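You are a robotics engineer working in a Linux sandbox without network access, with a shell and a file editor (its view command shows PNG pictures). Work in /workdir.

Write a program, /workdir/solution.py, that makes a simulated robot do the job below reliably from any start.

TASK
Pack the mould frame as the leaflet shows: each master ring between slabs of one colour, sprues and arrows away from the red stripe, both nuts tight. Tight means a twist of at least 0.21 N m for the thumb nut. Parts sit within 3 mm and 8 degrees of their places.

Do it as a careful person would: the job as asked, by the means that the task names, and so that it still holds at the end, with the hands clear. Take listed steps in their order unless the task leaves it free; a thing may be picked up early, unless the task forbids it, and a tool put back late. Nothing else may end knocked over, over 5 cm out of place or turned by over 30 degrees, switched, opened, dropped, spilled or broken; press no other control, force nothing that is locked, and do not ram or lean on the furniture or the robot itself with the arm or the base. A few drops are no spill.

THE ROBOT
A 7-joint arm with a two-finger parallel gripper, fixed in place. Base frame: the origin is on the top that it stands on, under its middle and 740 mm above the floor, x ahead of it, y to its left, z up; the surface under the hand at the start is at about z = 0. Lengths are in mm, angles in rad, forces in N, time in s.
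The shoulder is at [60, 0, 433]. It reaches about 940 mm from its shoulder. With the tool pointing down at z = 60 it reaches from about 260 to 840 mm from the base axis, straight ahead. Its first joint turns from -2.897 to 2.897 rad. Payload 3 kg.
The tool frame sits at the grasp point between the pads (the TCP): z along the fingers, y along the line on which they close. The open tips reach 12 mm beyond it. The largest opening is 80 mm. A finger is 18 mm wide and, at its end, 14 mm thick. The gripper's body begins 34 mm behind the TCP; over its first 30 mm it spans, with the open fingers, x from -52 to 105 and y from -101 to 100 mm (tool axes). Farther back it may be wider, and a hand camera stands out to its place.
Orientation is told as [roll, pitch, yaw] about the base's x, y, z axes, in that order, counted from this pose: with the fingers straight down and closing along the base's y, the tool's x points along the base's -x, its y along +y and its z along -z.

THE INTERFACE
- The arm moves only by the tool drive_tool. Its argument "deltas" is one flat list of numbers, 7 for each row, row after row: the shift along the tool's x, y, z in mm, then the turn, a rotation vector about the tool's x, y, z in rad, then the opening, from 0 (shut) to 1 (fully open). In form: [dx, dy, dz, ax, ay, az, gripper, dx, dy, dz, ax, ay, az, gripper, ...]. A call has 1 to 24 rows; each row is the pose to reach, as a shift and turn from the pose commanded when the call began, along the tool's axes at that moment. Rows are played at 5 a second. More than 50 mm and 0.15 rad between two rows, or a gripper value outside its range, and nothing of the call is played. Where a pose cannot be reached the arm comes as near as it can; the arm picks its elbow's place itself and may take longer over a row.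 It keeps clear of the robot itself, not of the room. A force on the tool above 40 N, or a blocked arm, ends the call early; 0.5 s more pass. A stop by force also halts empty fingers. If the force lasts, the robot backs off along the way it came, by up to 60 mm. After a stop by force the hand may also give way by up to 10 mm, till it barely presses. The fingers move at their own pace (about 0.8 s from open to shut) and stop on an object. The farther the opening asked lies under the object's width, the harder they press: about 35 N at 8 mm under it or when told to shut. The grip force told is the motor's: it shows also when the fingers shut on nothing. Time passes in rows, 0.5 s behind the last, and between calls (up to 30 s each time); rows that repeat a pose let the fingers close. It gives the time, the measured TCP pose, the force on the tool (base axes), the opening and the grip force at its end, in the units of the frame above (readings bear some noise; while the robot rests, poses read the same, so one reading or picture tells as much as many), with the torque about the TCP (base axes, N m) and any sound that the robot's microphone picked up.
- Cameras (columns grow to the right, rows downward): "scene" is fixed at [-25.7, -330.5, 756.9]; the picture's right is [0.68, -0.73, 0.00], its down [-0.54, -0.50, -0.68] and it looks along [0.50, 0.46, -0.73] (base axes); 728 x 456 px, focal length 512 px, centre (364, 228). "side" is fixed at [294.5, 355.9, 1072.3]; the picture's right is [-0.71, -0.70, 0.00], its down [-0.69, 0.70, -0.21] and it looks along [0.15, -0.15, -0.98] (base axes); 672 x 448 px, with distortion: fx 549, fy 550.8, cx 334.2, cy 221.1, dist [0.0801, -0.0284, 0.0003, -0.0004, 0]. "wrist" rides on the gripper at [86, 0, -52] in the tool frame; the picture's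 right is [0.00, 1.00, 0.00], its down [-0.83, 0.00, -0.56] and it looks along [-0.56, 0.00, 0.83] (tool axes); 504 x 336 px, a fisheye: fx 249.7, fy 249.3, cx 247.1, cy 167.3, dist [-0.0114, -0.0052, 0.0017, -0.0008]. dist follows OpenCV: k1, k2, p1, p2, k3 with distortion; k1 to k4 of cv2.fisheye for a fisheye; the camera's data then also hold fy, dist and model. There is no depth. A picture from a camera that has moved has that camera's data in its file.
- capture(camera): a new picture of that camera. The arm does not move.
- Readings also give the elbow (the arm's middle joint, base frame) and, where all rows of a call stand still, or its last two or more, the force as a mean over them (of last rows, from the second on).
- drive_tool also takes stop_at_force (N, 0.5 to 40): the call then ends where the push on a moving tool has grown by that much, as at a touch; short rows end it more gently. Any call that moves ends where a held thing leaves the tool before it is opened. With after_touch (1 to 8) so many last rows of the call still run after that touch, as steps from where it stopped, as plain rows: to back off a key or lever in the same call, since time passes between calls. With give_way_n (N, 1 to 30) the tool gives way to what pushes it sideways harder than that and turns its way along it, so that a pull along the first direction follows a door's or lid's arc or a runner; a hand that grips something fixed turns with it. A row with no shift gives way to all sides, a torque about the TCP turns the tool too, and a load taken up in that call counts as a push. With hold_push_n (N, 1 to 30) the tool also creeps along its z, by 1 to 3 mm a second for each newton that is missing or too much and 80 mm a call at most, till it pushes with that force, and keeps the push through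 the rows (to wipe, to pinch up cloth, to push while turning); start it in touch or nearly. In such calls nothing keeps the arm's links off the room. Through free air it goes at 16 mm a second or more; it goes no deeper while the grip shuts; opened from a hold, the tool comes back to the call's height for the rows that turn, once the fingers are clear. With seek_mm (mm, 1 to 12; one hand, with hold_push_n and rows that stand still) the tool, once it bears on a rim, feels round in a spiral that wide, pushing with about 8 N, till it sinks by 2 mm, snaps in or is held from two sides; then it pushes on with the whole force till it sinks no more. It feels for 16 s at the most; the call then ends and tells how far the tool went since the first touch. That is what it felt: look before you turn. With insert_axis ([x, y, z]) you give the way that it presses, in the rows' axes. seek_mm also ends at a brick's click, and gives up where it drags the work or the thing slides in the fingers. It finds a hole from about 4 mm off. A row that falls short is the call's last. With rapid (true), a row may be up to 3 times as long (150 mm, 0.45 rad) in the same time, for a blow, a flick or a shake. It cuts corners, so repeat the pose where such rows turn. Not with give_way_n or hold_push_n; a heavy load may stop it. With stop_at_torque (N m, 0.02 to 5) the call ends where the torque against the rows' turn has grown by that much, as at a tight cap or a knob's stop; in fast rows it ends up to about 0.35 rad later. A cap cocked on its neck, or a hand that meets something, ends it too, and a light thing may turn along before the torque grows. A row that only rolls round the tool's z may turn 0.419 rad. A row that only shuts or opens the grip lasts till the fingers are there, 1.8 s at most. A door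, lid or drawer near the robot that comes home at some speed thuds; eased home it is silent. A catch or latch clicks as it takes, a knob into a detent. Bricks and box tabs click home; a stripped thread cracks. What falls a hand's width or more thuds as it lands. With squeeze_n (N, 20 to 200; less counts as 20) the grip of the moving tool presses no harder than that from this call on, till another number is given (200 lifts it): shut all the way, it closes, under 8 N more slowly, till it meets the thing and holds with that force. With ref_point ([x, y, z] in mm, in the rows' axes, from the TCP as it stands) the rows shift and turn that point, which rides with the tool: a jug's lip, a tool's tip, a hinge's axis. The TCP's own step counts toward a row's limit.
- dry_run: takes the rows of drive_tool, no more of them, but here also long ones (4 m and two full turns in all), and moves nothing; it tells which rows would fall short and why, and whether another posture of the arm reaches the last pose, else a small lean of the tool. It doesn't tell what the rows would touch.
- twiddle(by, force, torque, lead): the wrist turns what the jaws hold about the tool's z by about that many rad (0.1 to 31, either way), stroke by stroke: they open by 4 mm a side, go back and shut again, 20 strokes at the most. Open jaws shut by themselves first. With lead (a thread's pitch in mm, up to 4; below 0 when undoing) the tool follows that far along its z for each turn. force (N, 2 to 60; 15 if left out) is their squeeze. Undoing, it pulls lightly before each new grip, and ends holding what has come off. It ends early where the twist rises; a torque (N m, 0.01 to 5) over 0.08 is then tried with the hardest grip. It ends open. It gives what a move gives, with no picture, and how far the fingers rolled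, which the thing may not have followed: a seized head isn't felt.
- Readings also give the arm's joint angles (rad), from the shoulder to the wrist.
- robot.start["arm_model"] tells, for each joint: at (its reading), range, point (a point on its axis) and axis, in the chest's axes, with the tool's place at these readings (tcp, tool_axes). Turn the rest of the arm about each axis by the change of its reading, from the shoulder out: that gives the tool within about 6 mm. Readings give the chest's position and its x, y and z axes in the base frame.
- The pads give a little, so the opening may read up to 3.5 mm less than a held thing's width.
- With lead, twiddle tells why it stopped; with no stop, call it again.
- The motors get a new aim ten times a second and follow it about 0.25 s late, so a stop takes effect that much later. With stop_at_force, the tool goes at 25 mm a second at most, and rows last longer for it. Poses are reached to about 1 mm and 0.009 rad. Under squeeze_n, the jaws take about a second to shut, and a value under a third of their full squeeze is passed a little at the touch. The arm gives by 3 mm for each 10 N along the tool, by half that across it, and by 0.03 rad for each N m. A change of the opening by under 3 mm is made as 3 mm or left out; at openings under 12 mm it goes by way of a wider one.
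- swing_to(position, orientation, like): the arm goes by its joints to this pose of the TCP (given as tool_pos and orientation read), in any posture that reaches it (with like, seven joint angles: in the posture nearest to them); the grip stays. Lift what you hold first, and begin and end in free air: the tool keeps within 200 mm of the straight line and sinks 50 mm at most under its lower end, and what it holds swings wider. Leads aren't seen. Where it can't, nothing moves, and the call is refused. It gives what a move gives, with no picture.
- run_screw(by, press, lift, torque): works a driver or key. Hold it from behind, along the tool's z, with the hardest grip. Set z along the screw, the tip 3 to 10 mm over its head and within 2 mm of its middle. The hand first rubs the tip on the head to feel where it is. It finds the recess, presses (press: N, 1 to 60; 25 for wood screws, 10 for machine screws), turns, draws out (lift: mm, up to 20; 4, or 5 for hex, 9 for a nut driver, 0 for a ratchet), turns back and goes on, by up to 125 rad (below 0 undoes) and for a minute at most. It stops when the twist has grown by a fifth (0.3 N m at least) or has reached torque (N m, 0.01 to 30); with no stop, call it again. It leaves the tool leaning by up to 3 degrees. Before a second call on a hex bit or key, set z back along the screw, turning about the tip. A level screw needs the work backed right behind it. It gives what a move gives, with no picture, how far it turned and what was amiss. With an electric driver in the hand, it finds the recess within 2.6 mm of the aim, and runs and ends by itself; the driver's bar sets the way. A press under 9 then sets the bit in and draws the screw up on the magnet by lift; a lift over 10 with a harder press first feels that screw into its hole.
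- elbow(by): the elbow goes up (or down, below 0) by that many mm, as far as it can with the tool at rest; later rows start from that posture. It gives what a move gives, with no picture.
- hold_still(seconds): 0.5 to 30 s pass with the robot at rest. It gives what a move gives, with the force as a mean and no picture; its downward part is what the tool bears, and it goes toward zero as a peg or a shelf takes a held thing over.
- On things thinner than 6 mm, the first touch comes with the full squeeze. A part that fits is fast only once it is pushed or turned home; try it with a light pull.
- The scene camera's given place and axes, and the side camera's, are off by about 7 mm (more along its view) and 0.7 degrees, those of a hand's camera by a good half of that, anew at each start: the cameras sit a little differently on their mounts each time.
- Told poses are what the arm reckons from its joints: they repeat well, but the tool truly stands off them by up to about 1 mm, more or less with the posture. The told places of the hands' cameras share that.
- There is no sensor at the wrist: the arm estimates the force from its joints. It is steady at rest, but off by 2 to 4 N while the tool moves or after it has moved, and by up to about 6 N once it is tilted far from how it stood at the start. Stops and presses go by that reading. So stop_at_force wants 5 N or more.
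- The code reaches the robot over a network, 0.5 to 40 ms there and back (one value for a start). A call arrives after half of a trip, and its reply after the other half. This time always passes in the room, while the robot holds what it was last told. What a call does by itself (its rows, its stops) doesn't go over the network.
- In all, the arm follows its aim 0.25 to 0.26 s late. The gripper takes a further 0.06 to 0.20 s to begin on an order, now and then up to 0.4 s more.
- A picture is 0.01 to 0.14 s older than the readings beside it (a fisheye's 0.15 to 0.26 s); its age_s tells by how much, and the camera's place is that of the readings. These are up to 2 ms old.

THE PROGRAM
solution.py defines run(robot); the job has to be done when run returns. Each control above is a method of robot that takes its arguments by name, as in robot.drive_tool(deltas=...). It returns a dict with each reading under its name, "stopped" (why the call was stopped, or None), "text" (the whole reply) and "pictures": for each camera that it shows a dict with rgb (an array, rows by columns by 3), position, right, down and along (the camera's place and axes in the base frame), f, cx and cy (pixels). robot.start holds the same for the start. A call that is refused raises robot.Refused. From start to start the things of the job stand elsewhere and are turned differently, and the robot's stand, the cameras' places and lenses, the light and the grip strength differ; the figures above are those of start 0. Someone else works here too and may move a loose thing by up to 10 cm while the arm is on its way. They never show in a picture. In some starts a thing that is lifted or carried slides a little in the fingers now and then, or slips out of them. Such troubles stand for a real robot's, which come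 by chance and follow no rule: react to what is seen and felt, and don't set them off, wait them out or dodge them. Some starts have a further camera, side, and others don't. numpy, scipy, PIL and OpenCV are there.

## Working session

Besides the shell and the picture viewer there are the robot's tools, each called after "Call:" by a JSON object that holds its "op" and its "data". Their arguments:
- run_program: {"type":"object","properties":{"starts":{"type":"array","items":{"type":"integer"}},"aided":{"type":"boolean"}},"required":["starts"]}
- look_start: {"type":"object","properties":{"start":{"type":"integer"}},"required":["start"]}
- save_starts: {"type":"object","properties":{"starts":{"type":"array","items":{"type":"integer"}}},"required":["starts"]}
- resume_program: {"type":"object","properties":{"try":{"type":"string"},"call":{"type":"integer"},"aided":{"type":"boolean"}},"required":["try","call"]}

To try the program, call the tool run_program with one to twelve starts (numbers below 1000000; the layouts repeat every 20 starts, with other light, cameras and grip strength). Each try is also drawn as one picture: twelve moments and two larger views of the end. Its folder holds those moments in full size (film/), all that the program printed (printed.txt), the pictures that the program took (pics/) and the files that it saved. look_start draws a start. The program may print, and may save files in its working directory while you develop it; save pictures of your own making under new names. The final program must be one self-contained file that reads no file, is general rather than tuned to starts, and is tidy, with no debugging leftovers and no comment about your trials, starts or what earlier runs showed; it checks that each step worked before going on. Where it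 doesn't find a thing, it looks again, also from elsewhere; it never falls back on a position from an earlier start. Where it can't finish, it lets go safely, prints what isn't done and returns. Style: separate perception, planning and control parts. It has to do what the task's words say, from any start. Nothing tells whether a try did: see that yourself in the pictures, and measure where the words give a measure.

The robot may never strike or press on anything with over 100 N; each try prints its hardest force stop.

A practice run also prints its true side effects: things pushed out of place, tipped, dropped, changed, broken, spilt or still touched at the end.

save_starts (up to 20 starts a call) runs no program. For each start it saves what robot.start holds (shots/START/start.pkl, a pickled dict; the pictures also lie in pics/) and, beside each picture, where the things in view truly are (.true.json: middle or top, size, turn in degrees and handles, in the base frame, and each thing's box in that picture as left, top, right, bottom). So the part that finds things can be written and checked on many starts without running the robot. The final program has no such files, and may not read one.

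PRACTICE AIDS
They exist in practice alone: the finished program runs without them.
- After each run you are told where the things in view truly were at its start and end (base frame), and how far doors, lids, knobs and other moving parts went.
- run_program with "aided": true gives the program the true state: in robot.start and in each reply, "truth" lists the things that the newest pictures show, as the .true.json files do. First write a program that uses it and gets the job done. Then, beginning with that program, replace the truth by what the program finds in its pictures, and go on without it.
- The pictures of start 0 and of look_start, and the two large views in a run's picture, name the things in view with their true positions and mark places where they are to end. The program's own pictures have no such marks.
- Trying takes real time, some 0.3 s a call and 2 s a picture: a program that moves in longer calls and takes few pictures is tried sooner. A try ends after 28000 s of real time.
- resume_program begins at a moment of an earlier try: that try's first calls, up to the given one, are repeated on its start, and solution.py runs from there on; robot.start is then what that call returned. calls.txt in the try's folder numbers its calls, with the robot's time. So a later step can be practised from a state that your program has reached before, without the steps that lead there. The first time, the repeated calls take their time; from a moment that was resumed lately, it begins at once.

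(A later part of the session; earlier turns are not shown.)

```bash
cd /workdir && cat src/20_perception.py
```

```text
# ======================================================================================
# Perception
# ======================================================================================

# Tints as (log R/G, log B/G) counted from the bench's wood.
TINTS = {"wood": (0, 0), "grey": (-0.16, 0.24), "pink": (0.32, 0.47), "orange": (0.2, -0.11),
         "blue": (-0.54, 0.51), "brass": (0.08, -0.4), "red": (0.65, 0.2)}


class Mount:
    """Where the hand camera sits on the tool, and how far off the told place it truly is."""

    def __init__(self):
        self.pairs = []
        self.correction = np.eye(4)
        self.on_tool, self.bias = np.eye(4), np.zeros(3)

    def note(self, tool, camera):
        """Takes a told tool pose and camera pose; they differ by the mount and a steady bias."""
        self.pairs.append((tool, camera))
        rows = [np.c_[t[:3, :3], np.eye(3)] for t, _ in self.pairs] + [np.c_[np.zeros((3, 3)), np.diag([0.1, 0.1, 9])]]
        gaps = [c[:3, 3] - t[:3, 3] for t, c in self.pairs] + [np.zeros(3)]
        found = np.linalg.lstsq(np.vstack(rows), np.hstack(gaps), rcond=None)[0]
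        axes = Rotation.from_matrix([t[:3, :3].T @ c[:3, :3] for t, c in self.pairs]).mean()
        self.on_tool, self.bias = rigid(axes.as_matrix(), found[:3]), found[3:]


class View:
    """One picture with its camera. A hand camera's view has a mount and the grip's opening."""

    def __init__(self, picture, mount=None, opening=80.0):
        self.lens, self.mount, self.opening = picture, mount, opening
        axes = Rotation.from_matrix(np.array([picture[k] for k in ("right", "down", "along")]).T)
        self.told = rigid(axes.as_matrix(), picture["position"])
        self.image = cv2.GaussianBlur(np.asarray(picture["rgb"], np.float32), (0, 0), 0.7)
        self._colours = self._slopes = None

    @property
    def tool(self):
        return pose(*-self.mount.bias) @ self.told @ inverse(self.mount.on_tool)

    @property
    def camera(self):
        return pose(*-self.mount.bias) @ self.told @ self.mount.correction if self.mount else self.told

    def pixels(self, local):
        """Pixels of points given in the camera's frame."""
        lens = self.lens
        x, y, z = local[..., 0], local[..., 1], np.maximum(local[..., 2], 1e-3)
        k = lens.get("dist", np.zeros(5))
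        if lens.get("model") == "fisheye":
            r = np.hypot(x, y) + 1e-9
            a = np.arctan2(r, z)
            scale = a * np.polyval([*k[3::-1], 1], a * a) / r
            x, y = x * scale, y * scale
        else:
            x, y = np.clip(x / z, -9, 9), np.clip(y / z, -9, 9)
            rr = np.minimum(x * x + y * y, 1.5)
            scale = np.polyval([k[4], k[1], k[0], 1], rr)
            x, y = (x * scale + 2 * k[2] * x * y + k[3] * (rr + 2 * x * x),
                    y * scale + 2 * k[3] * x * y + k[2] * (rr + 2 * y * y))
        return np.stack([lens["f"] * x + lens["cx"], lens.get("fy", lens["f"]) * y + lens["cy"]], axis=-1)

    def project(self, points):
        return self.pixels(carry(inverse(self.camera), points))

    def shows(self, points):
        """Which points lie in the picture and not behind the hand."""
        u, v = np.moveaxis(self.project(points), -1, 0)
        rows, columns = self.image.shape[:2]
        seen = (u > 3) & (u < columns - 4) & (v > 3) & (v < rows - 4)
        if self.mount:
            seen &= np.hypot(u - self.lens["cx"], v - self.lens["cy"]) < 1.07 * self.lens["f"]
            to_tool = inverse(self.tool)
            eye = (to_tool @ self.camera)[:3, 3]
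            rays = carry(to_tool, points) - eye + 1e-9
            for low, high in finger_boxes(self.opening - 1) + [((-30, -101, -90), (24, 101, -35))]:
                a, b = (low - eye) / rays, (high - eye) / rays
                enter, leave = np.minimum(a, b).max(axis=-1), np.maximum(a, b).min(axis=-1)
                seen &= ~((enter < leave) & (enter < 1) & (leave > 0))
        return seen

    @property
    def colours(self):
        """For each colour's name, how surely each pixel has it."""
        if self._colours is None:
            level = np.log(self.image + 4)
            tint = np.dstack([level[..., 0] - level[..., 1], level[..., 2] - level[..., 1]])
            wood, sample = np.array([0.18, -0.27]), tint[::4, ::4].reshape(-1, 2)
            for width in (0.16, 0.1, 0.07, 0.05):
                near = sample[np.linalg.norm(sample - wood, axis=1) < width]
                wood = np.median(near, axis=0) if len(near) > 200 else wood
            misfit = np.array([np.linalg.norm(tint - wood - t, axis=-1) for t in TINTS.values()], np.float32)
            weight = np.exp((misfit.min(axis=0) - misfit) / 0.04)
            self._colours = dict(zip(TINTS, weight / weight.sum(axis=0)))
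        return self._colours

    @property
    def slopes(self):
        """The colour gradient's products xx, xy and yy."""
        if self._slopes is None:
            gx, gy = (cv2.Sobel(self.image, cv2.CV_32F, *way, scale=1 / 8) for way in ((1, 0), (0, 1)))
            products = np.dstack([(gx * gx).sum(axis=2), (gx * gy).sum(axis=2), (gy * gy).sum(axis=2)])
            self._slopes = cv2.GaussianBlur(products, (0, 0), 0.8)
        return self._slopes


def sample(image, pixels, how=cv2.INTER_LINEAR):
    """The image at a two-dimensional array of pixels."""
    pixels = pixels.astype(np.float32)
    return cv2.remap(image, pixels[..., 0], pixels[..., 1], how)


class Thing:
    """A part at a pose. `support` is the share of its edges that the last picture confirmed."""

    def __init__(self, model, place, support=0.0):
        self.model, self.pose, self.support = model, place, support

    @property
    def points(self):
        return carry(self.pose, self.model.points)

    @property
    def middle(self):
        return carry(self.pose, (self.model.low + self.model.high) / 2)

    @property
    def is_level(self):
        return tilt_of(self.pose) < 0.02

    @property
    def has_heading(self):
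        return self.model.period > 0 or tilt_of(self.pose) > 0.1

    def grounded(self):
        """The thing raised or lowered till it touches the bench."""
        foot = self.pose[2, 3] if self.is_level else self.points[:, 2].min()
        return Thing(self.model, raised(self.pose, -foot))

    def tipped(self, tilt):
        """The thing tipped about its middle, on or back the way it leans, to this tilt."""
        axis = unit(np.cross((0, 0, 1), self.pose[:3, 2]))
        return Thing(self.model, about(self.middle, turn(*axis * (tilt - tilt_of(self.pose)))) @ self.pose)

    def plan_distance(self, points):
        return self.model.plan_distance(carry(inverse(self.pose), points))

    def gap(self, points):
        """How far points lie, seen from above, outside the box round the thing."""
        back = pose(yaw=-yaw_of(self.pose))
        corners = carry(back @ self.pose, list(itertools.product(*zip(self.model.low, self.model.high))))[:, :2]
        return box_distance(carry(back, points)[..., :2], corners.min(axis=0), corners.max(axis=0))


def visible_edges(view, thing, others=()):
    """The thing's edges (own frame) that the view shows, with their pixels and normals there."""
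    eye = view.camera[:3, 3]
    edges = thing.model.edges(carry(inverse(thing.pose), eye))
    edges = edges[view.shows(carry(thing.pose, edges[:, :3]))]
    for other in (thing, *others):
        if apart(other.pose, thing.pose) < other.model.radius + thing.model.radius + 60:
            back = inverse(other.pose)
            edges = edges[~other.model.hides(carry(back @ thing.pose, edges[:, :3]), carry(back, eye))]
    pixels = view.project(carry(thing.pose, edges[:, :3]))
    along = unit(view.project(carry(thing.pose, edges[:, :3] + 0.2 * edges[:, 3:])) - pixels)
    return edges[:, :3], pixels, along[:, ::-1] * [1, -1]


class Matches:
    """The picture's edges, to a fraction of a pixel, that lie within `reach` of a thing's."""

    def __init__(self, view, thing, reach, others=()):
        points, pixels, normals = visible_edges(view, thing, others)
        self.view, self.expected = view, len(points)
        offsets, strength = self.search(view, pixels, normals, reach) if len(points) else np.zeros((2, 0))
        found = strength > 3.5
        self.points, self.normals = points[found], normals[found]
        self.pixels = (pixels + offsets[:, None] * normals)[found]
        self.weights = np.minimum(strength[found] / 14, 1)

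    @staticmethod
    def search(view, pixels, normals, reach):
        steps = np.arange(-reach - 1, reach + 1.01, 0.5)
        lines = pixels[:, None] + steps[:, None] * normals[:, None]
        along = (normals[:, ::-1] * [1, -1])[:, None]
        profile = np.mean([sample(view.image, lines + k * along, cv2.INTER_CUBIC) for k in (-1.2, 0, 1.2)], axis=0)
        slope = np.linalg.norm(profile[:, 2:] - profile[:, :-2], axis=2)
        peaks = (slope[:, 1:-1] > slope[:, :-2]) & (slope[:, 1:-1] >= slope[:, 2:])
        merit = slope[:, 1:-1] * peaks * np.exp(-(steps[2:-2] / reach) ** 2)
        row, best = np.arange(len(pixels)), merit.argmax(axis=1) + 1
        a, b, c = (slope[row, best + k] for k in (-1, 0, 1))
        offsets = steps[best + 1] + np.clip(0.25 * (a - c) / np.minimum(a - 2 * b + c, -1e-6), -0.5, 0.5)
        return offsets, b * peaks.any(axis=1)

    def errors(self, in_camera):
        """Pixel errors if the thing has this pose in the camera's frame."""
        return ((self.view.pixels(carry(in_camera, self.points)) - self.pixels) * self.normals).sum(axis=1)

    def confirmed(self, place):
        close = np.abs(self.errors(inverse(self.view.camera) @ place)) < 0.8
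        return np.sqrt(self.weights[close]).sum()


def solve(errors, weights, start, spread, scale):
    """Robust least squares. `spread` is each unknown's likely size; 0 holds it fixed."""
    x, free = start.copy(), np.flatnonzero(spread)
    spread = np.asarray(spread, float)[free]
    for _ in range(3):
        now = errors(x)
        slopes = np.array([(errors(x + 1e-4 * np.eye(len(x))[k]) - now) * 1e4 for k in free]).T
        change = np.zeros(len(free))
        for _ in range(4):
            trust = weights / (1 + ((now + slopes @ change) / scale) ** 2) / 0.6 ** 2
            change = -np.linalg.solve(slopes.T @ (trust[:, None] * slopes) + np.diag(spread ** -2),
                                      slopes.T @ (trust * now) + x[free] / spread ** 2)
        x[free] += change
    return x


LYING = (20, 20, 0, 0, 0, 0.5)


def refine(views, thing, spread=LYING, others=(), pivot=None):
    """Fits a thing to the pictures' edges. `spread` is told along the axes of the pose `pivot`, else of the bench."""
    pivot = pose(*thing.pose[:3, 3]) if pivot is None else pivot
    before, after = [inverse(view.camera) @ pivot for view in views], inverse(pivot) @ thing.pose
    step, place = np.zeros(6), thing.pose
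    spread = np.multiply(spread, [1, 1, 1, 1, 1, thing.has_heading])
    for reach in (3, 2, 1.5):
        sights = [Matches(view, Thing(thing.model, place), reach, others) for view in views]
        weights = np.hstack([matches.weights for matches in sights])
        if len(weights) < 8:
            return Thing(thing.model, thing.pose)
        step = solve(lambda s: np.hstack([m.errors(eye @ motion(s) @ after) for m, eye in zip(sights, before)]),
                     weights, step, spread, reach / 4)
        place = pivot @ motion(step) @ after
    return Thing(thing.model, place, sum(m.confirmed(place) for m in sights) / max(sum(m.expected for m in sights), 20))


def edge_merit(slopes, pixels, normals):
    """For each row of pixels, how well the picture has edges with these normals there (0 to 1)."""
    (xx, xy, yy), (nx, ny) = np.moveaxis(sample(slopes, pixels), -1, 0), np.moveaxis(normals, -1, 0)
    across = np.maximum(nx * nx * xx + 2 * nx * ny * xy + ny * ny * yy, 0)
    slope = np.maximum(np.sqrt(across) - np.sqrt(np.maximum(xx + yy - across, 0)), 0)
    return (slope / (slope + 8)).mean(axis=1)


def best_of(view, thing, places, others=()):
    """Of poses near the thing's, the one whose edges lie best on the picture's."""
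    points, _, normals = visible_edges(view, thing, others)
    if len(points) < 8:
        return thing
    every = len(points) // 130 + 1
    pixels = view.pixels(carry_each(inverse(view.camera) @ np.array(places), points[::every]))
    return Thing(thing.model, places[int(edge_merit(view.slopes, pixels, normals[::every]).argmax())])


def locate(view, thing, within=4.0, turned=0.06, others=(), spread=LYING):
    """Finds a thing that lies near a guessed pose."""
    grain = max(1.6 * np.linalg.norm(view.camera[:3, 3] - thing.pose[:3, 3]) / view.lens["f"], within / 8)
    shifts = np.linspace(-within, within, 2 * int(np.ceil(within / grain)) + 1)
    count = int(np.ceil(turned * thing.model.radius / grain / 1.5)) if thing.has_heading else 0
    yaws = np.linspace(-turned, turned, 2 * count + 1) if count else [0]
    places = [about(thing.pose[:3, 3], pose(x, y, 0, yaw)) @ thing.pose
              for x, y, yaw in itertools.product(shifts, shifts, yaws)]
    return refine([view], best_of(view, thing, places, others), spread, others)


def colour_plan(model, points):
    """For each colour, which points (own frame) have it when the part is seen from above."""
    plan = {}
    for body in model.bodies:
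        plan[body.colour] = plan.get(body.colour, False) | (body.plan_distance(points) < 0)
    for shape, colour in model.paint:
        plan[colour] = shape.distance(points) < 0
    return plan


def guesses(view, model, middle, radius, count, known=(), foot=0.0):
    """Poses round `middle` at which the picture has the part's colours, the best first."""
    cell = float(np.clip(model.radius / 30, 1.2, 3))
    ground = grid(radius + model.radius, cell, foot + model.level) + [*middle[:2], 0]
    pixels, seen = view.project(ground), view.shows(ground)
    patch = grid(model.radius + 10, cell)
    maps = {colour: sample(view.colours[colour], pixels) * seen for colour in colour_plan(model, patch)}
    period = np.pi if model in SLABS else model.period
    yaws = np.arange(0, period, 4 * cell / model.radius) if period else [0.0]
    merit, turns = np.full(seen.shape, -1, np.float32), np.zeros(seen.shape)
    for yaw in yaws:
        points = carry(pose(yaw=-yaw), patch)
        gap = model.plan_distance(points)
        around = (gap > 3) & (gap < 10)
        scores = [cv2.filter2D(maps[colour], -1, (area / area.sum() - around / around.sum()).astype(np.float32),
                               borderType=cv2.BORDER_CONSTANT) for colour, area in colour_plan(model, points).items()]
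        score = (np.mean(scores, axis=0) + np.min(scores, axis=0)) / 2
        turns[score > merit] = yaw
        merit = np.maximum(merit, score)
    for thing in known:
        merit[(thing.plan_distance(ground) < 3) | (np.linalg.norm(ground[..., :2] - thing.pose[:2, 3], axis=-1) < 20)] = -1
    merit[np.linalg.norm(ground[..., :2] - middle[:2], axis=-1) > radius] = -1
    found = []
    while len(found) < count and merit.max() > 0.2:
        best = np.unravel_index(merit.argmax(), merit.shape)
        found.append(pose(*ground[best][:2], foot, turns[best]))
        merit[np.linalg.norm(ground - ground[best], axis=-1) < 1.7 * model.high[:2].min()] = -1
    return found


def colour_match(view, thing):
    """How well the thing has its colours and differs from what is round it (0 to 1)."""
    model = thing.model
    cell = max(1.0, model.radius / 30)
    plan = grid(model.radius + 10, cell, model.level).reshape(-1, 3)
    gap = model.plan_distance(plan)
    areas = {colour: [plan[shape.distance(plan) < -1]] for shape, colour in model.paint}
    for body in model.bodies:
        areas.setdefault(body.colour, []).append(body.spots(cell))

    def share(colour, points, least):
        points = carry(thing.pose, points)
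        seen = view.shows(points)
        return sample(view.colours[colour], view.project(points[seen])[None]).mean() if seen.mean() > least else 0.0

    around = plan[(gap > 4) & (gap < 10)]
    return np.mean([share(colour, np.vstack(spots), 0.4) - share(colour, around, 0) for colour, spots in areas.items()])


def is_there(view, thing):
    colour = colour_match(view, thing)
    return colour > 0.25 and thing.support > 0.4 and thing.support + colour / 2 > 0.88


def alike(things, model):
    return [thing for thing in things if thing.model.bodies is model.bodies]


def look_alikes(model):
    """The models, with their turns, that colours alone don't tell from this one."""
    if model in SLABS:
        return [(slab, yaw) for slab in SLABS if slab.bodies is model.bodies for yaw in (0, np.pi)]
    return [(model, 0)]


def detect(view, model, middle, radius, count=1, known=()):
    """The parts that look like this kind round `middle`, but for known ones; the surest first."""
    found = []
    for guess in guesses(view, model, middle, radius, count + 2, known):
        fits = [locate(view, Thing(m, guess @ pose(yaw=yaw)), 6, 5 / m.radius) for m, yaw in look_alikes(model)]
        best = max(fits, key=lambda thing: thing.support)
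        if is_there(view, best) and all(apart(best.pose, t.pose) > 10 for t in found):
            found.append(best)
    return sorted(found, key=lambda thing: -thing.support)


def find_leaflet(view, base):
    """Points on the leaflet that stands behind the base plate: its rim is paler than the bench beside it."""
    rim = LEAFLET.rim(0, 14)
    rim = rim[rim[:, 1] < 100]
    out = np.cross(rim[:, 3:], (0, 0, 1))
    options = itertools.product(range(-120, 121, 4), range(120, 300, 3), (-0.04, -0.02, 0, 0.02, 0.04))
    places = np.array([base @ pose(x, y, 0, yaw) for x, y, yaw in options])

    def paleness(points):
        return np.log(sample(view.image[..., 2], view.project(carry_each(places, points))) + 4)

    inside = np.maximum(*(paleness(carry(LEAFLET_LEAN, rim[:, :3] - gap * out)) for gap in (3, 6)))
    outside = np.maximum(*(paleness(carry(LEAFLET_LEAN, rim[:, :3]) + gap * out) for gap in (4, 12)))
    contrast = np.clip(inside - outside, -0.2, 0.2).mean(axis=1)
    if contrast.max() < 0.13:
        return np.zeros((0, 3))
    place = places[contrast > 0.93 * contrast.max()].mean(axis=0)
    log('leaflet', inverse(base) @ place, contrast.max())  # DBG
    card = Prism(LEAFLET, 0, 1, "paper")
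    return carry(place @ LEAFLET_LEAN, np.vstack([card.rims(5)[:, :3], card.spots(8)]))


def find_in_hand(view, part, others):
    """Finds a held part that may have slid down between the fingers."""
    firm = (0.5, 0.5, 0.3, 0.003, 0.006, 0.02)
    unmoved = refine([view], part, firm, others, pivot=view.tool)
    slid = [refine([view], Thing(part.model, raised(part.pose, -depth)), (0.3, 0.5, 2, *firm[3:]), others, pivot=view.tool)
            for depth in np.arange(1, min(part.model.high[2], 20), 2.0)]
    best = max(slid, key=lambda thing: thing.support)
    log('inhand', inverse(part.pose) @ unmoved.pose, unmoved.support, inverse(part.pose) @ best.pose, best.support, 'SLID' * int(best.support > unmoved.support + 0.1))  # DBG
    return best if best.support > max(unmoved.support + 0.1, 0.4) else unmoved


class Traces:
    """What several views show of a kind of part, leaving out what known things account for."""

    def __init__(self, views, model, known, chance):
        self.views, self.model, self.chance = views, model, chance
        cloud = chance.uniform(model.low, model.high, (4000, 3))
        inside = {}
        for body in model.bodies:
            inside[body.colour] = inside.get(body.colour, False) | body.contains(cloud)
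        self.fill = {colour: cloud[within][:50] for colour, within in inside.items()}
        self.rims = chance.permutation(model.rims)[:80]
        self.maps = [self.unexplained(view, known) for view in views]

    def unexplained(self, view, known):
        colours, slopes = {colour: view.colours[colour].copy() for colour in self.fill}, view.slopes.copy()
        for thing in known:
            for colour in colours.keys() & {body.colour for body in thing.model.bodies}:
                cv2.fillConvexPoly(colours[colour], cv2.convexHull(np.int32(view.project(thing.points).round())), 0)
            for pixel in np.int32(visible_edges(view, thing, known)[1].round()).tolist():
                cv2.circle(slopes, pixel, 3, (0, 0, 0), -1)
        return colours, slopes

    def proposals(self, last, radius, count):
        """Random poses, most with the part on spots that have its colour in all views, some under its last pose."""
        model, chance, colour = self.model, self.chance, self.model.bodies[-1].colour
        space = np.vstack([grid(radius, 3, z) for z in range(2, 60, 3)]) + [*last[:2, 3], 0]
        shares = [sample(maps[0][colour], view.project(space)) for view, maps in zip(self.views, self.maps)]
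        weights = np.mean(shares, axis=0, dtype=float).ravel() ** 7 + 1e-9
        spots = chance.choice(space.reshape(-1, 3), count, p=weights / weights.sum())
        askew = Rotation.from_rotvec(chance.normal(size=(count, 3)) * chance.random((count, 1)) * 18 / model.span)
        resting = np.c_[chance.choice(model.rests, count), chance.uniform(0, 2 * np.pi, count)]
        turns = askew * Rotation.from_euler("yz", resting)
        spread = poses_of(turns, spots - turns.apply(chance.choice(self.fill[colour], count)))
        under = last[:3, 3] * np.c_[np.ones((count, 2)), chance.random(count)] + chance.normal(0, 8, (count, 3))
        return np.vstack([spread, poses_of(askew * Rotation.from_matrix(last[:3, :3]), under)[:count // 4]])

    def merit(self, places):
        total = np.minimum(carry_each(places, self.rims[:, :3])[..., 2].min(axis=1) + 1, 0) / 10
        for view, (colours, slopes) in zip(self.views, self.maps):
            local = inverse(view.camera) @ places
            for colour, points in self.fill.items():
                total += sample(colours[colour], view.pixels(carry_each(local, points))).mean(axis=1) / len(self.fill)
            pixels = view.pixels(carry_each(local, self.rims[:, :3]))
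            along = unit(view.pixels(carry_each(local, self.rims[:, :3] + self.rims[:, 3:])) - pixels)
            total += len(self.rims) / 50 * edge_merit(slopes, pixels, along[..., ::-1] * [1, -1])
        return total

    def climb(self, places):
        """Improves the best of the poses by random steps that get ever smaller. Gives a few that differ."""
        middle = (self.model.low + self.model.high) / 2
        merits = self.merit(places)
        for size, count in zip(np.geomspace(5, 0.8, 16), np.geomspace(300, 8, 16).astype(int)):
            places = self.distinct(places[np.argsort(-merits)], count)
            steps = self.chance.normal(size=(2400 // len(places), len(places), 6))
            steps *= size * self.chance.random(steps.shape) ** 2
            steps[0] = 0
            turns = Rotation.from_rotvec(steps.reshape(-1, 6)[:, 3:] * 2 / self.model.span)
            changes = poses_of(turns, steps.reshape(-1, 6)[:, :3] + middle - turns.apply(middle))
            trials = places @ changes.reshape(len(steps), -1, 4, 4)
            merits = self.merit(trials.reshape(-1, 4, 4)).reshape(len(steps), -1)
            places, merits = trials[merits.argmax(axis=0), np.arange(len(places))], merits.max(axis=0)
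        return places

    def distinct(self, places, count):
        """The first so many of the poses that differ from those before them."""
        marks = carry_each(places, np.array([[0, 0, 0], [0, 0, 20], [0, 20 * (self.model.period > 0), 0]]))
        kept, free = [], np.ones(len(places), bool)
        while free.any() and len(kept) < count:
            kept.append(free.argmax())
            free &= np.abs(marks - marks[kept[-1]]).max(axis=(1, 2)) > 3
        return places[kept]


def settle(views, thing, known):
    """Fits a thing to the views in any pose, but takes one in which it can rest where that fits as well."""
    best = refine(views, thing, (3, 3, 3, 0.2, 0.2, 0.2), known)
    resting = best.tipped(best.model.nearest_rest(tilt_of(best.pose)))
    for guess, rise in ((resting.grounded(), 0), (resting, 3)):
        if np.abs(guess.points - best.points).max() < 4:
            fit = refine(views, guess, (3, 3, rise, 0, 0, 0.2), known)
            if fit.support > best.support - 0.06:
                return fit
    return best


def find_stray(views, model, last, known):
    """Finds a part round its last pose, however it lies: also tipped over, or on or against other things."""
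    traces = Traces(views, model, known, np.random.default_rng(0))
    places = traces.climb(traces.proposals(last, 170, 8000))
    fits = [refine(views, Thing(m, place @ pose(yaw=yaw)), (3, 3, 3, 0.2, 0.2, 0.2), known)
            for place in places for m, yaw in look_alikes(model)]
    log('strays', [(_fmt(t.pose), _fmt(t.support), _fmt(m)) for t, m in zip(fits, traces.merit(np.array([t.pose for t in fits])))][:8])  # DBG
    best = settle(views, max(fits, key=lambda thing: thing.support + traces.merit(thing.pose[None])[0] / 4), known)
    if not model.period:
        best.pose = pose(*best.pose[:3, 3], np.arctan2(best.pose[1, 2], best.pose[0, 2])) @ turn(y=tilt_of(best.pose))
    for view in views: log('stray', best.model.name, best.pose, best.support, traces.merit(best.pose[None])[0], pic=(view, [best]))  # DBG
    return [best] if best.support > 0.45 else []


def calibrate(mount, views, things):
    """Corrects the hand camera's mount and the things' poses so that all views agree."""
    spread = [4, 4, 4, 0.01, 0.01, 0.01] + [20, 20, 0.3, 0, 0, 0.3] * len(things)
    spread += [0.2, 0.2, 0.2, 0, 0, 0] * len(views)
    start, steps = [thing.pose for thing in things], np.zeros(len(spread))
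    told = [view.camera @ inverse(mount.correction) for view in views]
    for within in (6, 2):
        sights = []
        for (v, view), (t, thing) in itertools.product(enumerate(views), enumerate(things)):
            seen = locate(view, thing, within, 0.015, spread=(5, 5, 3, 0.01, 0.01, 0.02))
            if seen.support > 0.4:
                sights.append((v, t, Matches(view, seen, 1.5)))
        if not sights:
            return np.inf

        def errors(x):
            frames = [motion(step) for step in x.reshape(-1, 6)]
            eyes = [inverse(jitter @ camera @ frames[0]) for jitter, camera in zip(frames[1 + len(things):], told)]
            return np.hstack([matches.errors(eyes[v] @ start[t] @ frames[1 + t]) for v, t, matches in sights])

        for scale in (3, 0.4):
            steps = solve(errors, np.hstack([matches.weights for _, _, matches in sights]), steps, spread, scale)
        mount.correction = motion(steps[:6])
        for t, thing in enumerate(things):
            thing.pose = start[t] @ motion(steps[6 + 6 * t:12 + 6 * t])
    return float(np.median(np.abs(errors(steps))))
```

```bash
cd /workdir && cat src/40_control.py
```

```text
# ======================================================================================
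# Control
# ======================================================================================

TIGHT = 0.21                                  # N m


class Failure(Exception):
    """A step did not work."""


class Impasse(Exception):
    """The job cannot go on."""


class Arm:
    """Moves the tool by absolute poses, and keeps track of the pose that is commanded."""

    def __init__(self, robot, planner):
        self.robot, self.planner, self.mount = robot, planner, Mount()
        self.read(robot.start)
        self.aim, self.opening = self.pose, self.width

    def read(self, reply):
        axes = Rotation.from_euler("xyz", reply["orientation"]).as_matrix() @ DOWN[:3, :3]
        self.pose, self.width = rigid(axes, reply["tool_pos"]), reply["grip_width"]
        self.force, self.torque = np.array(reply["wrist_force"]), np.array(reply["ft_torque"])
        self.angles = np.array(reply["joint angles"])

    def view_of(self, picture):
        view = View(picture, self.mount, self.width)
        self.mount.note(self.pose, view.told)
        return view

    def look(self):
        return self.view_of(self.robot.capture(camera="wrist")["pictures"]["wrist"])

    def play(self, poses, **options):
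        """Drives through the poses, one for each row."""
        first = 0
        while first < len(poses):
            batch = poses[first:first + 24]
            steps = [step_of(inverse(self.aim) @ p) for p in batch]
            count = max(1, len(list(itertools.takewhile(lambda step: np.linalg.norm(step[3:]) < 2.7, steps))))
            rows = [np.r_[step, np.clip(self.opening / 80, 0, 1)] for step in steps[:count]]
            try:
                reply = self.robot.drive_tool(deltas=np.ravel(rows).tolist(), **options)
            except self.robot.Refused as refusal:
                raise Failure(f"a move was refused: {refusal}") from refusal
            self.read(reply)
            if reply["stopped"] or "out of reach" in reply["text"]:
                self.aim = self.pose
                raise Failure(reply["stopped"] or "a pose is out of reach")
            self.aim, first = batch[count - 1], first + count
            if self.opening == 0 and self.width < 2:
                raise Failure("the fingers are empty")

    def move(self, *waypoints, stride=40.0, settle=0, **options):
        """Goes through the waypoints by at most `stride` a row, then rests for `settle` rows."""
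        poses, at = [], self.aim
        for goal in waypoints:
            swing = 8 * np.linalg.norm(step_of(inverse(at) @ self.planner.between(at, goal, 1 / 8))[3:])
            count = int(np.ceil(max(np.linalg.norm(goal[:3, 3] - at[:3, 3]) / stride, swing / 0.135) - 1e-6))
            poses += [self.planner.between(at, goal, (k + 1) / count) for k in range(count)]
            at = goal
        self.play(poses + [at] * settle, **options)

    def swing(self, goal, posture):
        """Goes by the joints to a pose. Tells whether the arm found a way."""
        orientation = Rotation.from_matrix(goal[:3, :3] @ DOWN[:3, :3].T).as_euler("xyz")
        try:
            reply = self.robot.swing_to(position=goal[:3, 3].tolist(), orientation=orientation.tolist(), like=posture.tolist())
        except self.robot.Refused:
            log('swing refused', goal, posture)  # DBG
            return False
        self.read(reply)
        self.aim = self.pose if reply["stopped"] else goal
        if reply["stopped"]:
            raise Failure(reply["stopped"])
        return True

    def grip(self, opening):
        self.opening = opening
        self.play([self.aim] * 3)

    def come_down_to(self, goal, size):
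        """Comes to rest at the goal from just above it, again if a load of this size is not true to it."""
        for allowed in (0.3, 0.35, 0.4, 0.5, np.inf):
            self.move(raised(goal, 4), goal, settle=2)
            error = step_of(inverse(goal) @ self.pose)
            if np.hypot(*error[:2]) + 0.5 * size * abs(error[5]) < allowed:
                break
            if size * abs(error[5]) > 0.25:
                self.play([raised(goal, 4) @ turn(z=0.03 + allowed / 50)])

    def lag(self):
        """How far something holds the tool up over its commanded height."""
        return self.pose[2, 3] - self.aim[2, 3]

    def sink(self, goal):
        """Lowers the load to the goal, feeling round under a light push wherever it catches.

        Gives the height that is left.
        """
        for height in np.arange(0, self.aim[2, 3] - goal[2, 3] - 0.5, 2.0)[::-1]:
            level = raised(goal, height)
            self.play([level] * 2)
            for radius in (1.0, 1.6, 2.4):
                if self.lag() > 1:
                    log('caught', height, self.lag(), inverse(level) @ self.pose, self.force, self.torque)  # DBG
                    circle = [pose(radius * np.cos(a), radius * np.sin(a)) @ level for a in np.arange(10) * np.pi / 4]
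                    self.play(circle + [level] * 3)
            if self.lag() > 2:
                break
        return self.pose[2, 3] - goal[2, 3]

    def roll(self, angle):
        count = int(np.ceil(abs(angle) / 0.38))
        self.play([self.aim @ turn(z=angle * (k + 1) / count) for k in range(count)])

    def grip_nut(self):
        self.grip(0.0)
        if abs(self.width - NUT_WIDTH) > 3:
            raise Failure("the fingers do not hold the nut")

    def spin_down(self, stroke, heights):
        """Runs a held nut down in long strokes, going to the next height after each. Ends open, half rolled back."""
        for height in heights:
            if self.opening:
                self.roll(-stroke / 2)
                self.grip_nut()
            self.roll(stroke)
            log('stroke', self.lag(), self.force, self.torque, self.width)  # DBG
            self.opening = NUT_WIDTH + 9
            self.play([self.aim])
            self.play([at_height(self.aim, height)])
            self.roll(-stroke / 2)

    def twist(self):
        """Turns a nut on slowly by one stroke, or till it keeps bearing the torque asked. Tells whether it does."""
        def feel():
            self.play([self.aim @ turn(z=step)] * 2)
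            return self.torque[2]

        back, step, torques, tight = 2.5, 0.08, [], False
        self.roll(-back)
        free = [feel() for _ in range(8)]
        self.grip_nut()
        while len(torques) < 52 and not tight:
            torques.append(feel() - np.mean(free))
            tight = sum(torque >= TIGHT for torque in torques[-20:]) >= 5
        log('torque', tight, np.mean(free), np.array(torques))  # DBG
        self.grip(NUT_WIDTH + 9)
        self.roll(back - step * len(free + torques))
        return tight
```

```bash
cd /workdir && cat src/50_job.py
```

```text
# ======================================================================================
# The job
# ======================================================================================

STOCK = {PLATE: 1, FRAME: 2, HOLDER: 1, NUT: 2, RING: 3, PIN: 2, **dict.fromkeys(SLABS, 2)}   # slabs count by colour
AROUND = [pose(x, y) for x, y in ((-240, 70), (-240, -130), (0, -140), (240, -90), (240, 110), (0, 130))]
STEADY = (0.6, 0.6, 0.6, 0.003, 0.003, 0.004)  # how far the mould may seem off its known pose


class Job:
    def __init__(self, robot):
        self.robot = robot
        self.reach = Reach(robot.start)
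        self.planner = Planner(self.reach)
        self.arm = Arm(robot, self.planner)
        self.stack = Stack(Thing(BASE, np.eye(4)))
        self.mould = None                     # the stack at its pose
        self.loose = []                       # the things round it
        self.leaflet = np.zeros((0, 3))
        self.load = None                      # the part in the hand, with its pose in the tool frame
        self.last = None                      # where that part lay, or where it left the hand

    # ---------------------------------------------------------------------------- moving

    def known(self, but=None):
        packed = [Thing(thing.model, self.mould.pose @ thing.pose) for thing in self.stack.things if self.mould]
        return packed + [thing for thing in self.loose if thing is not but]

    def obstacles(self, but=None):
        return np.vstack([STAND, self.leaflet] + [thing.points for thing in self.known(but)])

    def travel(self, goal):
        way = self.planner.route(self.arm.aim, goal, self.load, self.obstacles())
        self.arm.move(*way, stride=20 if self.load else 40, settle=3)

    def fly(self, goal):
        """Takes the empty hand to a pose, by the joints where it can, so that the elbow stays upright."""
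        arm = self.arm
        plan = self.planner.swing(arm.aim, arm.angles, goal, self.obstacles())
        if plan:
            arm.move(plan[0])
            arm.swing(*plan[1:])
        arm.opening = 80.0
        self.travel(goal)

    def look_at(self, target, height, yaw=None, avoid=()):
        yaw = yaw_of(self.arm.aim) if yaw is None else yaw
        tool = self.planner.viewpoint(target, height, self.obstacles(), yaw, avoid)
        if tool is None:
            raise Failure("there is no pose from which to see that place")
        self.fly(tool)
        return self.arm.look()

    # --------------------------------------------------------------------------- finding

    def overviews(self):
        """Views of the whole bench: those of the start, then new ones from high above."""
        pictures = self.robot.start["pictures"]
        yield self.arm.view_of(pictures["wrist"])
        yield from (View(picture) for name, picture in pictures.items() if name != "wrist")
        for bearing in (0, 0.8, -0.8, 1.6, -1.6):
            self.fly(pose(*self.reach.shoulder[:2], 330, bearing) @ pose(450) @ DOWN)
            yield self.arm.look()
            yield View(self.robot.capture(camera="scene")["pictures"]["scene"])

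    def find_mould(self):
        """Finds the base plate. Gives a view of it from above."""
        for overview in self.overviews():
            for rough in detect(overview, BASE, self.reach.shoulder, 750):
                self.arm.move(at_height(self.arm.aim, max(self.arm.aim[2, 3], 300)))
                view = self.look_at(carry(rough.pose, (0, 70, 0)), 290, yaw_of(rough.pose) + np.pi / 2)
                for base in detect(view, BASE, rough.pose[:, 3], 100):
                    self.mould = Thing(self.stack, base.pose)
                    return view
        raise Failure("the base plate is nowhere to be seen")

    def calibrate(self):
        """Finds the hand camera's true mount and the base plate's exact pose from views all round."""
        views = []
        for yaw, height, y in ((0, 200, 0), (0, 90, 0), (-1, 110, 0), (1.2, 110, 0), (2.1, 100, -10), (np.pi, 90, -25)):
            tool = self.mould.pose @ pose(0, y, height, np.pi / 2 + yaw) @ DOWN
            if self.reach.slack(tool) > 5 and clearance(tool, 80, self.obstacles()) > 15:
                self.fly(tool)
                views.append(self.arm.look())
        base = Thing(BASE, self.mould.pose)
        misfit = calibrate(self.arm.mount, views, [base])
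        log('calib', len(views), misfit, self.arm.mount.correction, base.pose, pic=(views[1], [base]))  # DBG
        if misfit > 0.6:
            raise Failure("the views of the base plate do not agree")
        self.mould.pose = base.pose

    def missing(self, model):
        return max(0, STOCK[model] - len(alike(self.known(), model)))

    def take_stock(self, view, models=(PLATE, FRAME, HOLDER, *BEDS, NUT, RING)):
        """Notes the parts that a view shows lying on the bench and that are not known yet."""
        eye = view.camera[:3, 3]
        middle = eye[:2] - 0.45 * eye[2] * view.tool[:2, 0]
        for model in filter(self.missing, models):
            for thing in detect(view, model, middle, 1.1 * eye[2], self.missing(model), self.known()):
                if self.missing(model) and all(other.gap(thing.points).min() > -4 for other in self.known()):
                    self.loose.append(thing)
                    self.planner.note_bench(thing.pose[:, 3])
                    if model is HOLDER:
                        self.loose += [Thing(PIN, thing.pose @ pose(x, 0, 4)) for x in (-30, 30)]
                    log('stock', thing.model.name, thing.pose, thing.support, colour_match(view, thing))  # DBG
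        log('survey', pic=(view, self.loose or [self.mould]))  # DBG

    def survey(self, height, turned):
        """Looks over the bench round the mould, from one side, till no part is missing."""
        for spot in AROUND:
            if any(self.missing(model) for model in STOCK):
                yaw = yaw_of(self.mould.pose) + np.pi / 2 + turned
                self.take_stock(self.look_at((self.mould.pose @ spot)[:3, 3], height, yaw))

    def search(self, model, last):
        """Looks from three sides round a pose, if a part of this kind has got away."""
        if self.missing(model):
            views = []
            for _ in range(3):
                views.append(self.look_at(last[:3, 3] * [1, 1, 0], 140, avoid=[view.tool for view in views]))
            self.loose += find_stray(views, model, last, self.known())
            for view in views:
                self.take_stock(view)

    def confirm(self, view, part, within):
        """Updates a part's pose from a near view. Tells whether it is still there, and forgets it if not."""
        others = self.known(part)
        if within > 5 and part.is_level and part.pose[2, 3] < 1 and part.model is not PIN:
            found = detect(view, part.model, part.pose[:, 3], within, 1, others)
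            log('confirm', part.model.name, [(t.model.name, _fmt(inverse(part.pose) @ t.pose), _fmt(t.support), _fmt(colour_match(view, t))) for t in found], pic=(view, found or [part]))  # DBG
        else:
            seen = locate(view, part, min(within, 4), 0.04, others)
            log('confirm', part.model.name, inverse(part.pose) @ seen.pose, seen.support, colour_match(view, seen), pic=(view, [seen]))  # DBG
            found = [seen] * bool(seen.support + colour_match(view, seen) * (0.3 if part.model is PIN else 0.1) > 0.45)
        if found and found[0].model is part.model:
            part.pose = found[0].pose
            return True
        self.loose = [thing for thing in self.loose if thing is not part] + found[:1]
        return False

    def find(self, model, seat):
        """A loose part of this kind, just seen from near, as are its neighbours."""
        for _ in range(4):
            for spot in 2 * AROUND:
                if not any(thing.model is model for thing in self.loose):
                    self.search(model, self.mould.pose @ spot)
            parts = [thing for thing in self.loose if thing.model is model] or alike(self.loose, model)[:1]
            if not parts:
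                raise Impasse(f"no {model.name} is to be found")
            plans = [(self.planner.grasp_to_fit(part, seat, self.obstacles(part)), part) for part in parts]
            (_, grasp, _), part = min(plans, key=lambda plan: plan[0][0])
            view = self.look_at(part.middle, 90, yaw_of(part.pose @ grasp.tool) if grasp else None)
            if self.confirm(view, part, 40):
                for other in self.loose:
                    if other is not part and other.gap(part.points).min() < 50:
                        seen = locate(view, other, others=self.known(other))
                        other.pose = seen.pose if seen.support > 0.7 else other.pose
                return part
            self.search(model, part.pose)
        raise Failure(f"the {model.name} is not where it was seen")

    # -------------------------------------------------------------------------- handling

    def take(self, part, grasp):
        """Picks a part up."""
        def over(height):
            tool = part.pose @ grasp.tool
            return pose(*height * unit([0, 0, 1] - tool[2, 1] * tool[:3, 1])) @ tool

        arm = self.arm
        arm.opening, self.last = grasp.opening, part.pose
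        self.travel(at_height(over(25), max(over(25)[2, 3], min(arm.aim[2, 3], 90))))
        arm.move(over(25), stride=5, settle=3, stop_at_force=12)
        if not self.confirm(arm.look(), part, 2.5):
            raise Failure(f"the {part.model.name} is gone from its place")
        self.loose.remove(part)
        arm.move(over(20), over(0), stride=5, settle=2, stop_at_force=10)
        arm.grip(0.0)
        if not grasp.width - 5 < arm.width < grasp.opening - 5:
            raise Failure(f"the fingers missed the {part.model.name}")
        view = arm.look()
        model = part.model
        if model in SLABS:
            model = squashed(model, abs(grasp.tool[0, 1]) > 0.7, arm.width)
        seen = refine([view], Thing(model, part.pose), (0.6, 1, 0.2, 0.003, 0.003, 0.02), self.known(), view.tool)
        log('shut', arm.width, inverse(view.tool) @ seen.pose @ grasp.tool, seen.support, pic=(view, [seen]))  # DBG
        self.load = Thing(model, inverse(view.tool) @ seen.pose)
        arm.move(raised(arm.aim, 20), stride=10)

    def check_load(self):
        """Takes a picture and updates from it how the load sits in the fingers. Gives the view and the part."""
        view = self.arm.look()
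        part = find_in_hand(view, Thing(self.load.model, view.tool @ self.load.pose), [self.mould])
        self.load.pose = inverse(view.tool) @ part.pose
        return view, part

    def unload(self):
        if self.load:
            self.load, self.last = None, self.arm.pose @ self.load.pose

    def let_go(self):
        self.unload()
        if self.arm.opening == 0:
            self.arm.grip(min(80.0, self.arm.width + 8))

    def put_down(self, place):
        """Sets the load down beside the mould."""
        arm = self.arm
        self.travel(raised(place, 22) @ inverse(self.load.pose))
        self.check_load()
        tool = place @ inverse(self.load.pose)
        arm.move(raised(tool, 12), stride=5)
        arm.sink(raised(tool, 0.3))
        self.let_go()
        arm.move(raised(arm.aim, 30), stride=15)

    def line_up(self, step, place):
        """Brings the load over its place on the base plate. Gives the tool's pose with the load at that place."""
        arm, load = self.arm, self.load
        self.travel(raised(self.mould.pose @ place, step.hover + 9) @ inverse(load.pose))
        for _ in range(3):
            view, part = self.check_load()
            if part.support < 0.3:
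                raise Failure(f"the {step.model.name} sits askew in the fingers")
            mould = refine([view], self.mould, STEADY, [part], pivot=self.mould.pose @ place)
            seat = pose(*(mould.pose @ place - self.mould.pose @ place)[:3, 3]) @ self.mould.pose @ place
            goal = (mould.pose @ place if load.model.radius > 60 else seat) @ inverse(load.pose)
            log('align', inverse(raised(goal, step.hover + 9)) @ view.tool, 'mould', inverse(self.mould.pose @ place) @ mould.pose @ place, mould.support, pic=(view, [part, mould]))  # DBG
            arm.come_down_to(raised(goal, step.hover), load.model.radius * bool(load.model.period))
            if apart(goal, view.tool) < 1.5:
                break
        return goal

    def insert(self, step, place):
        """Lowers the load into its place, as far as the fingers can follow."""
        arm = self.arm
        for _ in range(3):
            tool = self.line_up(step, place)
            tips = lowest(tool, finger_boxes(arm.width)) - (tool @ self.load.pose)[2, 3]
            left = arm.sink(raised(tool, max(step.rest + 0.2, step.rim + 0.8 - tips)))
            log('sunk', left, arm.force)  # DBG
            if left < 1.8:
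                return
            arm.move(raised(tool, step.hover), stride=6)
        raise Failure(f"the {step.model.name} does not go in")

    def press_home(self, step):
        """Presses a slab down with the finger tips till it is flush with its frame."""
        arm = self.arm
        flush = pose(*carry(self.mould.pose @ step.seat, (0, 0, LAYER + TIP)), yaw_of(arm.aim)) @ DOWN
        arm.move(raised(flush, 20), stride=10)
        arm.grip(14.0)
        arm.move(raised(flush, 10), stride=5)
        for height in np.arange(7.5, -3, -2.5):
            arm.play([raised(flush, height)] * 2)
            if arm.lag() > 4:
                break
        proud = arm.pose[2, 3] - flush[2, 3]
        log('pressed', proud, arm.force)  # DBG
        if proud > 1.8:
            raise Failure(f"the {step.model.name} stands proud")

    def sits(self, step, heights=(0,), avoid=()):
        """Whether the camera shows the part in its seat, or at one of these heights over it."""
        seat = self.mould.pose @ step.seat
        view = self.look_at(seat[:3, 3], 100, avoid=avoid)
        mould = refine([view], self.mould, STEADY, [Thing(step.model, seat)], seat)
        for height in heights:
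            place = raised(mould.pose @ step.seat, height)
            part = refine([view], Thing(step.model, place), (1, 1, 0.3, 0.005, 0.005, 0.05), [mould])
            log('placed', inverse(place) @ part.pose, part.support, colour_match(view, part), pic=(view, [part, mould]))  # DBG
            if part.support > 0.47 and np.linalg.norm((part.pose - place)[:3, 3]) < 2.5:
                return True
        return False

    def nut_hold(self, step):
        """The tool's pose on the seated nut, with the last joint in the middle of its range."""
        stud = (self.mould.pose @ step.seat)[:3, 3]
        return hold_at(*stud[:2], stud[2] + NUT_GRIP, self.reach.bearing(stud) + self.reach.roll_middle)

    def screw_on(self, step):
        """Puts the held nut on its stud and runs it down till it is tight."""
        arm, hold, stroke = self.arm, self.nut_hold(step), np.radians(300)
        spun = yaw_of(hold) + stroke / 2 - yaw_of(self.mould.pose @ step.seat @ inverse(self.load.pose))
        self.insert(step, step.seat @ pose(yaw=spun))
        arm.play([pose(*arm.aim[:2, 3], arm.aim[2, 3] - 1.9, yaw_of(arm.aim)) @ DOWN] * 2)
        log('preload', arm.lag(), arm.force)  # DBG
        self.unload()
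        turns = np.arange(stroke, step.rest / PITCH * 2 * np.pi, stroke) / (2 * np.pi)
        arm.spin_down(stroke, hold[2, 3] + step.rest - PITCH * turns)
        self.tighten()

    def tighten(self):
        if not any(self.arm.twist() for _ in range(12)):
            raise Impasse("the nut does not get tight")

    def ready(self, model, seat):
        """A loose part, the grasp to fit it and its pose in the seat. A part that lies badly is laid better first."""
        for _ in range(6):
            part = self.find(model, seat)
            _, grasp, place = self.planner.grasp_to_fit(part, seat, self.obstacles(part))
            if grasp:
                log('grasp', _, grasp.tool)  # DBG
                return part, grasp, place
            bare_base = Thing(BASE, self.mould.pose) if model is PIN else None
            plan = self.planner.grasp_to_fetch(part, seat, self.obstacles(part), bare_base)
            if plan is None:
                self.loose.remove(part)
                self.search(model, part.pose)
                break
            grasp, place = plan
            log('fetch', grasp.tool, part.pose, place, 'tools', part.pose @ grasp.tool, place @ grasp.tool)  # DBG
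            self.take(part, grasp)
            self.put_down(place)
            self.loose += [Thing(part.model, place)] * bool(part.is_level)
            self.search(model, place)
        raise Failure(f"the hand cannot get at the {model.name}")

    def bring(self, step):
        """Finds the step's part and puts it in its seat."""
        part, grasp, place = self.ready(step.model, self.mould.pose @ step.seat)
        self.take(part, grasp)
        if step.model is NUT:
            self.screw_on(step)
        else:
            self.insert(step, inverse(self.mould.pose) @ place)
            self.let_go()
        if step.model in SLABS:
            self.press_home(step)
        self.arm.move(raised(self.arm.aim, 25), stride=13)
        if not self.sits(step):
            raise Failure(f"the {step.model.name} does not sit in its place")

    def free_hand(self):
        """Puts back what the hand still holds, and lifts it clear."""
        arm = self.arm
        log('recover', arm.width, arm.pose, pic=(arm.look(), [Thing(self.load.model, arm.pose @ self.load.pose)] if self.load else [self.mould]))  # DBG
        if self.load and arm.width > 2:
            arm.move(raised(arm.aim, 10), stride=5)
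            self.put_down(self.last)
        else:
            self.let_go()
            arm.move(raised(arm.aim, 30), stride=15)

    def recover(self, step):
        """Finds out where the part has got to after a failure. Tells whether the step is done all the same."""
        arm, tool = self.arm, self.arm.pose
        self.free_hand()
        near_seat = self.missing(step.model) and apart(self.last, self.mould.pose @ step.seat) < 40
        if not (near_seat and self.sits(step, np.arange(0, step.rest + 1, 2.5), [tool])):
            self.search(step.model, self.last)
            return False
        if step.model is NUT:
            arm.opening = NUT_WIDTH + 9
            self.travel(raised(self.nut_hold(step), 30))
            arm.move(self.nut_hold(step), stride=5, stop_at_force=10)
            self.tighten()
            arm.move(raised(arm.aim, 25), stride=13)
        return True

    def fit(self, step):
        self.last = self.mould.pose
        for attempt in range(10):
            try:
                if not (attempt and self.recover(step)):
                    self.bring(step)
                self.stack.things.append(Thing(step.model, step.seat))
                return
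            except Failure as failure:
                log('FAIL', failure)  # DBG
                print(f"{step.model.name}: {failure}")
        raise Impasse(f"the {step.model.name} could not be fitted")

    def prepare(self):
        view = self.find_mould()
        self.leaflet = find_leaflet(view, self.mould.pose)
        self.calibrate()
        self.leaflet = find_leaflet(view, self.mould.pose)
        self.take_stock(view, [PLATE, FRAME])
        for height, turned in ((180, 0), (130, np.pi), (150, np.pi / 2)):
            self.survey(height, turned)


def run(robot):
    job, steps = Job(robot), packing_steps()
    try:
        job.prepare()
        while steps:
            job.fit(steps[0])
            steps.pop(0)
        print("The mould frame is packed and both nuts are tight.")
    except (Failure, Impasse) as failure:
        print(f"Stopped: {failure}. Not done: {', '.join(step.model.name for step in steps)}.")
    try:
        job.free_hand()
        job.arm.move(at_height(job.arm.aim, max(job.arm.aim[2, 3], 180)))
    except Failure as failure:
        print(f"The hand could not be drawn back: {failure}.")
```

```bash
cd /workdir && cat dev/build.py tmp/drop.py tmp/dbg1.py tmp/dbg2.py dev/ed.py; ls dev tmp | head -120
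```

```text
"""build.py [final] | [first last [rundir]] [extra.py]"""
import sys,glob,pickle,zlib,base64
src=''.join(open(f).read() for f in sorted(glob.glob('/workdir/src/*.py')))
a=sys.argv[1:];extra=''
if a and a[-1].endswith('.py'): extra=open(a.pop()).read()
if a==['final']:
    src=''.join(l for l in src.splitlines(True) if '# DBG' not in l).rstrip()+'\n'
else:
    first,last=(int(a[0]),int(a[1])) if a else (0,99);res=None
    if len(a)>2:
        n,_,k=a[2].partition('_');d=glob.glob(f'/workdir/runs/{int(n):03d}_start{k or "*"}')[0];st=pickle.load(open(d+'/dbg.pkl','rb'))['states'][first]
        res=base64.b64encode(zlib.compress(pickle.dumps(st))).decode();print('resume',d.split('/')[-1],'call',st['call'])
    src+=open('/workdir/dev/debug.py').read()+f'_FIRST,_LAST,_RESUME={first},{last},{res!r}\n'+extra
compile(src,'solution.py','exec');open('/workdir/solution.py','w').write(src)
_RNG=[None];_TODO=[False]
_fit=Job.fit;_travel=Job.travel
def _fit2(self,step):
    if _RNG[0] is None: _RNG[0]=np.random.default_rng(int(abs(self.robot.start['pictures']['scene']['position'][0])*1000)+_SEED)
    _TODO[0]=_RNG[0].random()<_PROB.get(step.model.name.split()[-1],0)
    _fit(self,step)
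def _travel2(self,goal):
    if not(self.load and _TODO[0]): return _travel(self,goal)
    _TODO[0]=False;arm=self.arm;got=[]
    arm.play=lambda poses,**k: got.extend(poses)
    _travel(self,goal);del arm.play
    n=int(_RNG[0].integers(1,len(got)-2));arm.play(got[:max(0,n-10)]);P=got[max(0,n-10):n+3]
    rows=[np.r_[step_of(inverse(arm.aim)@p),min(1,(arm.width+9)/80)*(k>=len(P)-4)] for k,p in enumerate(P)]
    r=self.robot.drive_tool(deltas=np.ravel(rows).tolist());arm.read(r);arm.aim=arm.pose if r['stopped'] else P[-1];arm.width=0.0
    log('DROP',n,len(got),inverse(self.mould.pose)@arm.pose@self.load.pose)
    raise Failure('dropped')
Job.fit=_fit2;Job.travel=_travel2
_SEED=0;_PROB=dict(pin=1,frame=1,bed=.7,ring=1,cover=.7,plate=1,nut=1)
import sys;sys.path.insert(0,'dev')
from util import *
s=loaddbg()
class R: pass
def job(run,k):
    r=R();r.start=pickle.load(open('shots/%d/start.pkl'%(int(run.split('_')[1])%20),'rb'));j=s.Job(r)
    s._restore(j,pickle.load(open(rundir(run)+'/dbg.pkl','rb'))['states'][k]);return j
if __name__=='__main__':
    j=job('21_0',9);f=j.on_bench(s.FRAME)[0];print(f.pose[:3,3]);
    for y in (0,1,2): print(j.planner.viewpoint(f.pose[:3,3],90,j.obstacles(),y) is None)
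    for run,k,m in (('21_5',7,s.RING),('21_9',11,s.COVERS[1])):
        j=job(run,k);seat=j.mould.pose@s.packing_steps()[k].seat
        for t in j.on_bench(m):
            O=j.obstacles(t);print(s._fmt(t.pose))
            G=s.fetching_grasps(m);G=sorted(G,key=lambda g:-j.reach.slack(t.pose@g.tool))[:10]
            for g in G: print('  ',s._fmt(g.tool),'slack %.1f %.1f clear %.1f'%(j.reach.slack(t.pose@g.tool),j.reach.slack(s.raised(t.pose@g.tool,40)),s.clearance(t.pose@g.tool,g.opening,O)),'place %.1f %.1f'%(j.reach.slack(s.raised(seat@g.tool,10)),s.clearance(s.raised(seat@g.tool,10),g.width+6,O)))
from dbg1 import *
for run,k,p in (('26_2',1,30),('26_3',1,26)):
    j=job(run,k);g=pics(s,run);part=g(p)[1][0];j.loose=[t for t in g(p+3)[1] if t.model is not s.PIN];O=j.obstacles();P=j.planner
    print(s._fmt(part.pose))
    for G in (s.end_grasps(part),s.turning_grasps(part)):
        R=P.ranked(G,part,O);print(len(R),[(round(c,1),s._fmt(part.pose@x.tool)) for c,x in R[:2]])
    for x in s.end_grasps(part):
        T=part.pose@x.tool
        if T[2,2]<-.99: print(s._fmt(T),j.reach.slack(T),s.lowest(T,s.finger_boxes(x.opening)),s.clearance(T,x.opening,O),P.off_bench(T[:,3]))
    print(P.grasp_to_fetch(part,j.mould.pose,O,s.Thing(s.BASE,j.mould.pose)))
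def sub(p,a,b,cnt=1):
    s=open(p).read();assert a in s,(p,a);open(p,'w').write(s.replace(a,b) if cnt==0 else s.replace(a,b,cnt))
def between(p,a,b,new):
    s=open(p).read();i=s.index(a);j=s.index(b,i) if b else len(s);open(p,'w').write(s[:i]+new+s[j:])
H,M,P,L,C,J=['/workdir/src/'+n+'.py' for n in ('00_head','10_models','20_perception','30_planning','40_control','50_job')]
dev:
base.py
build.py
debug.py
dims.py
droptest.py
ed.py
plantest.py
show.py
straytest.py
util.py

tmp:
a.png
b.png
c.png
d1.py
dbg1.py
dbg2.py
drop.py
e1.py
e2.py
e3.py
e4.py
e5.py
g0.png
g1.png
g2.png
g3.png
g4.png
l1.py
o1.txt
o2.txt
p1.txt
p2.txt
plotnut.py
probe.py
probe2.py
sol_cat.py
src_proto
src_v2
src_v3
t1.py
t2.py
t3.py
t4.py
t5.py
t6.py
t7.py
truth.py
x1.py
x2.py
x3.py
x4.py
x5.py
x6.py
x7.py
x8.py
x_nut.py
```

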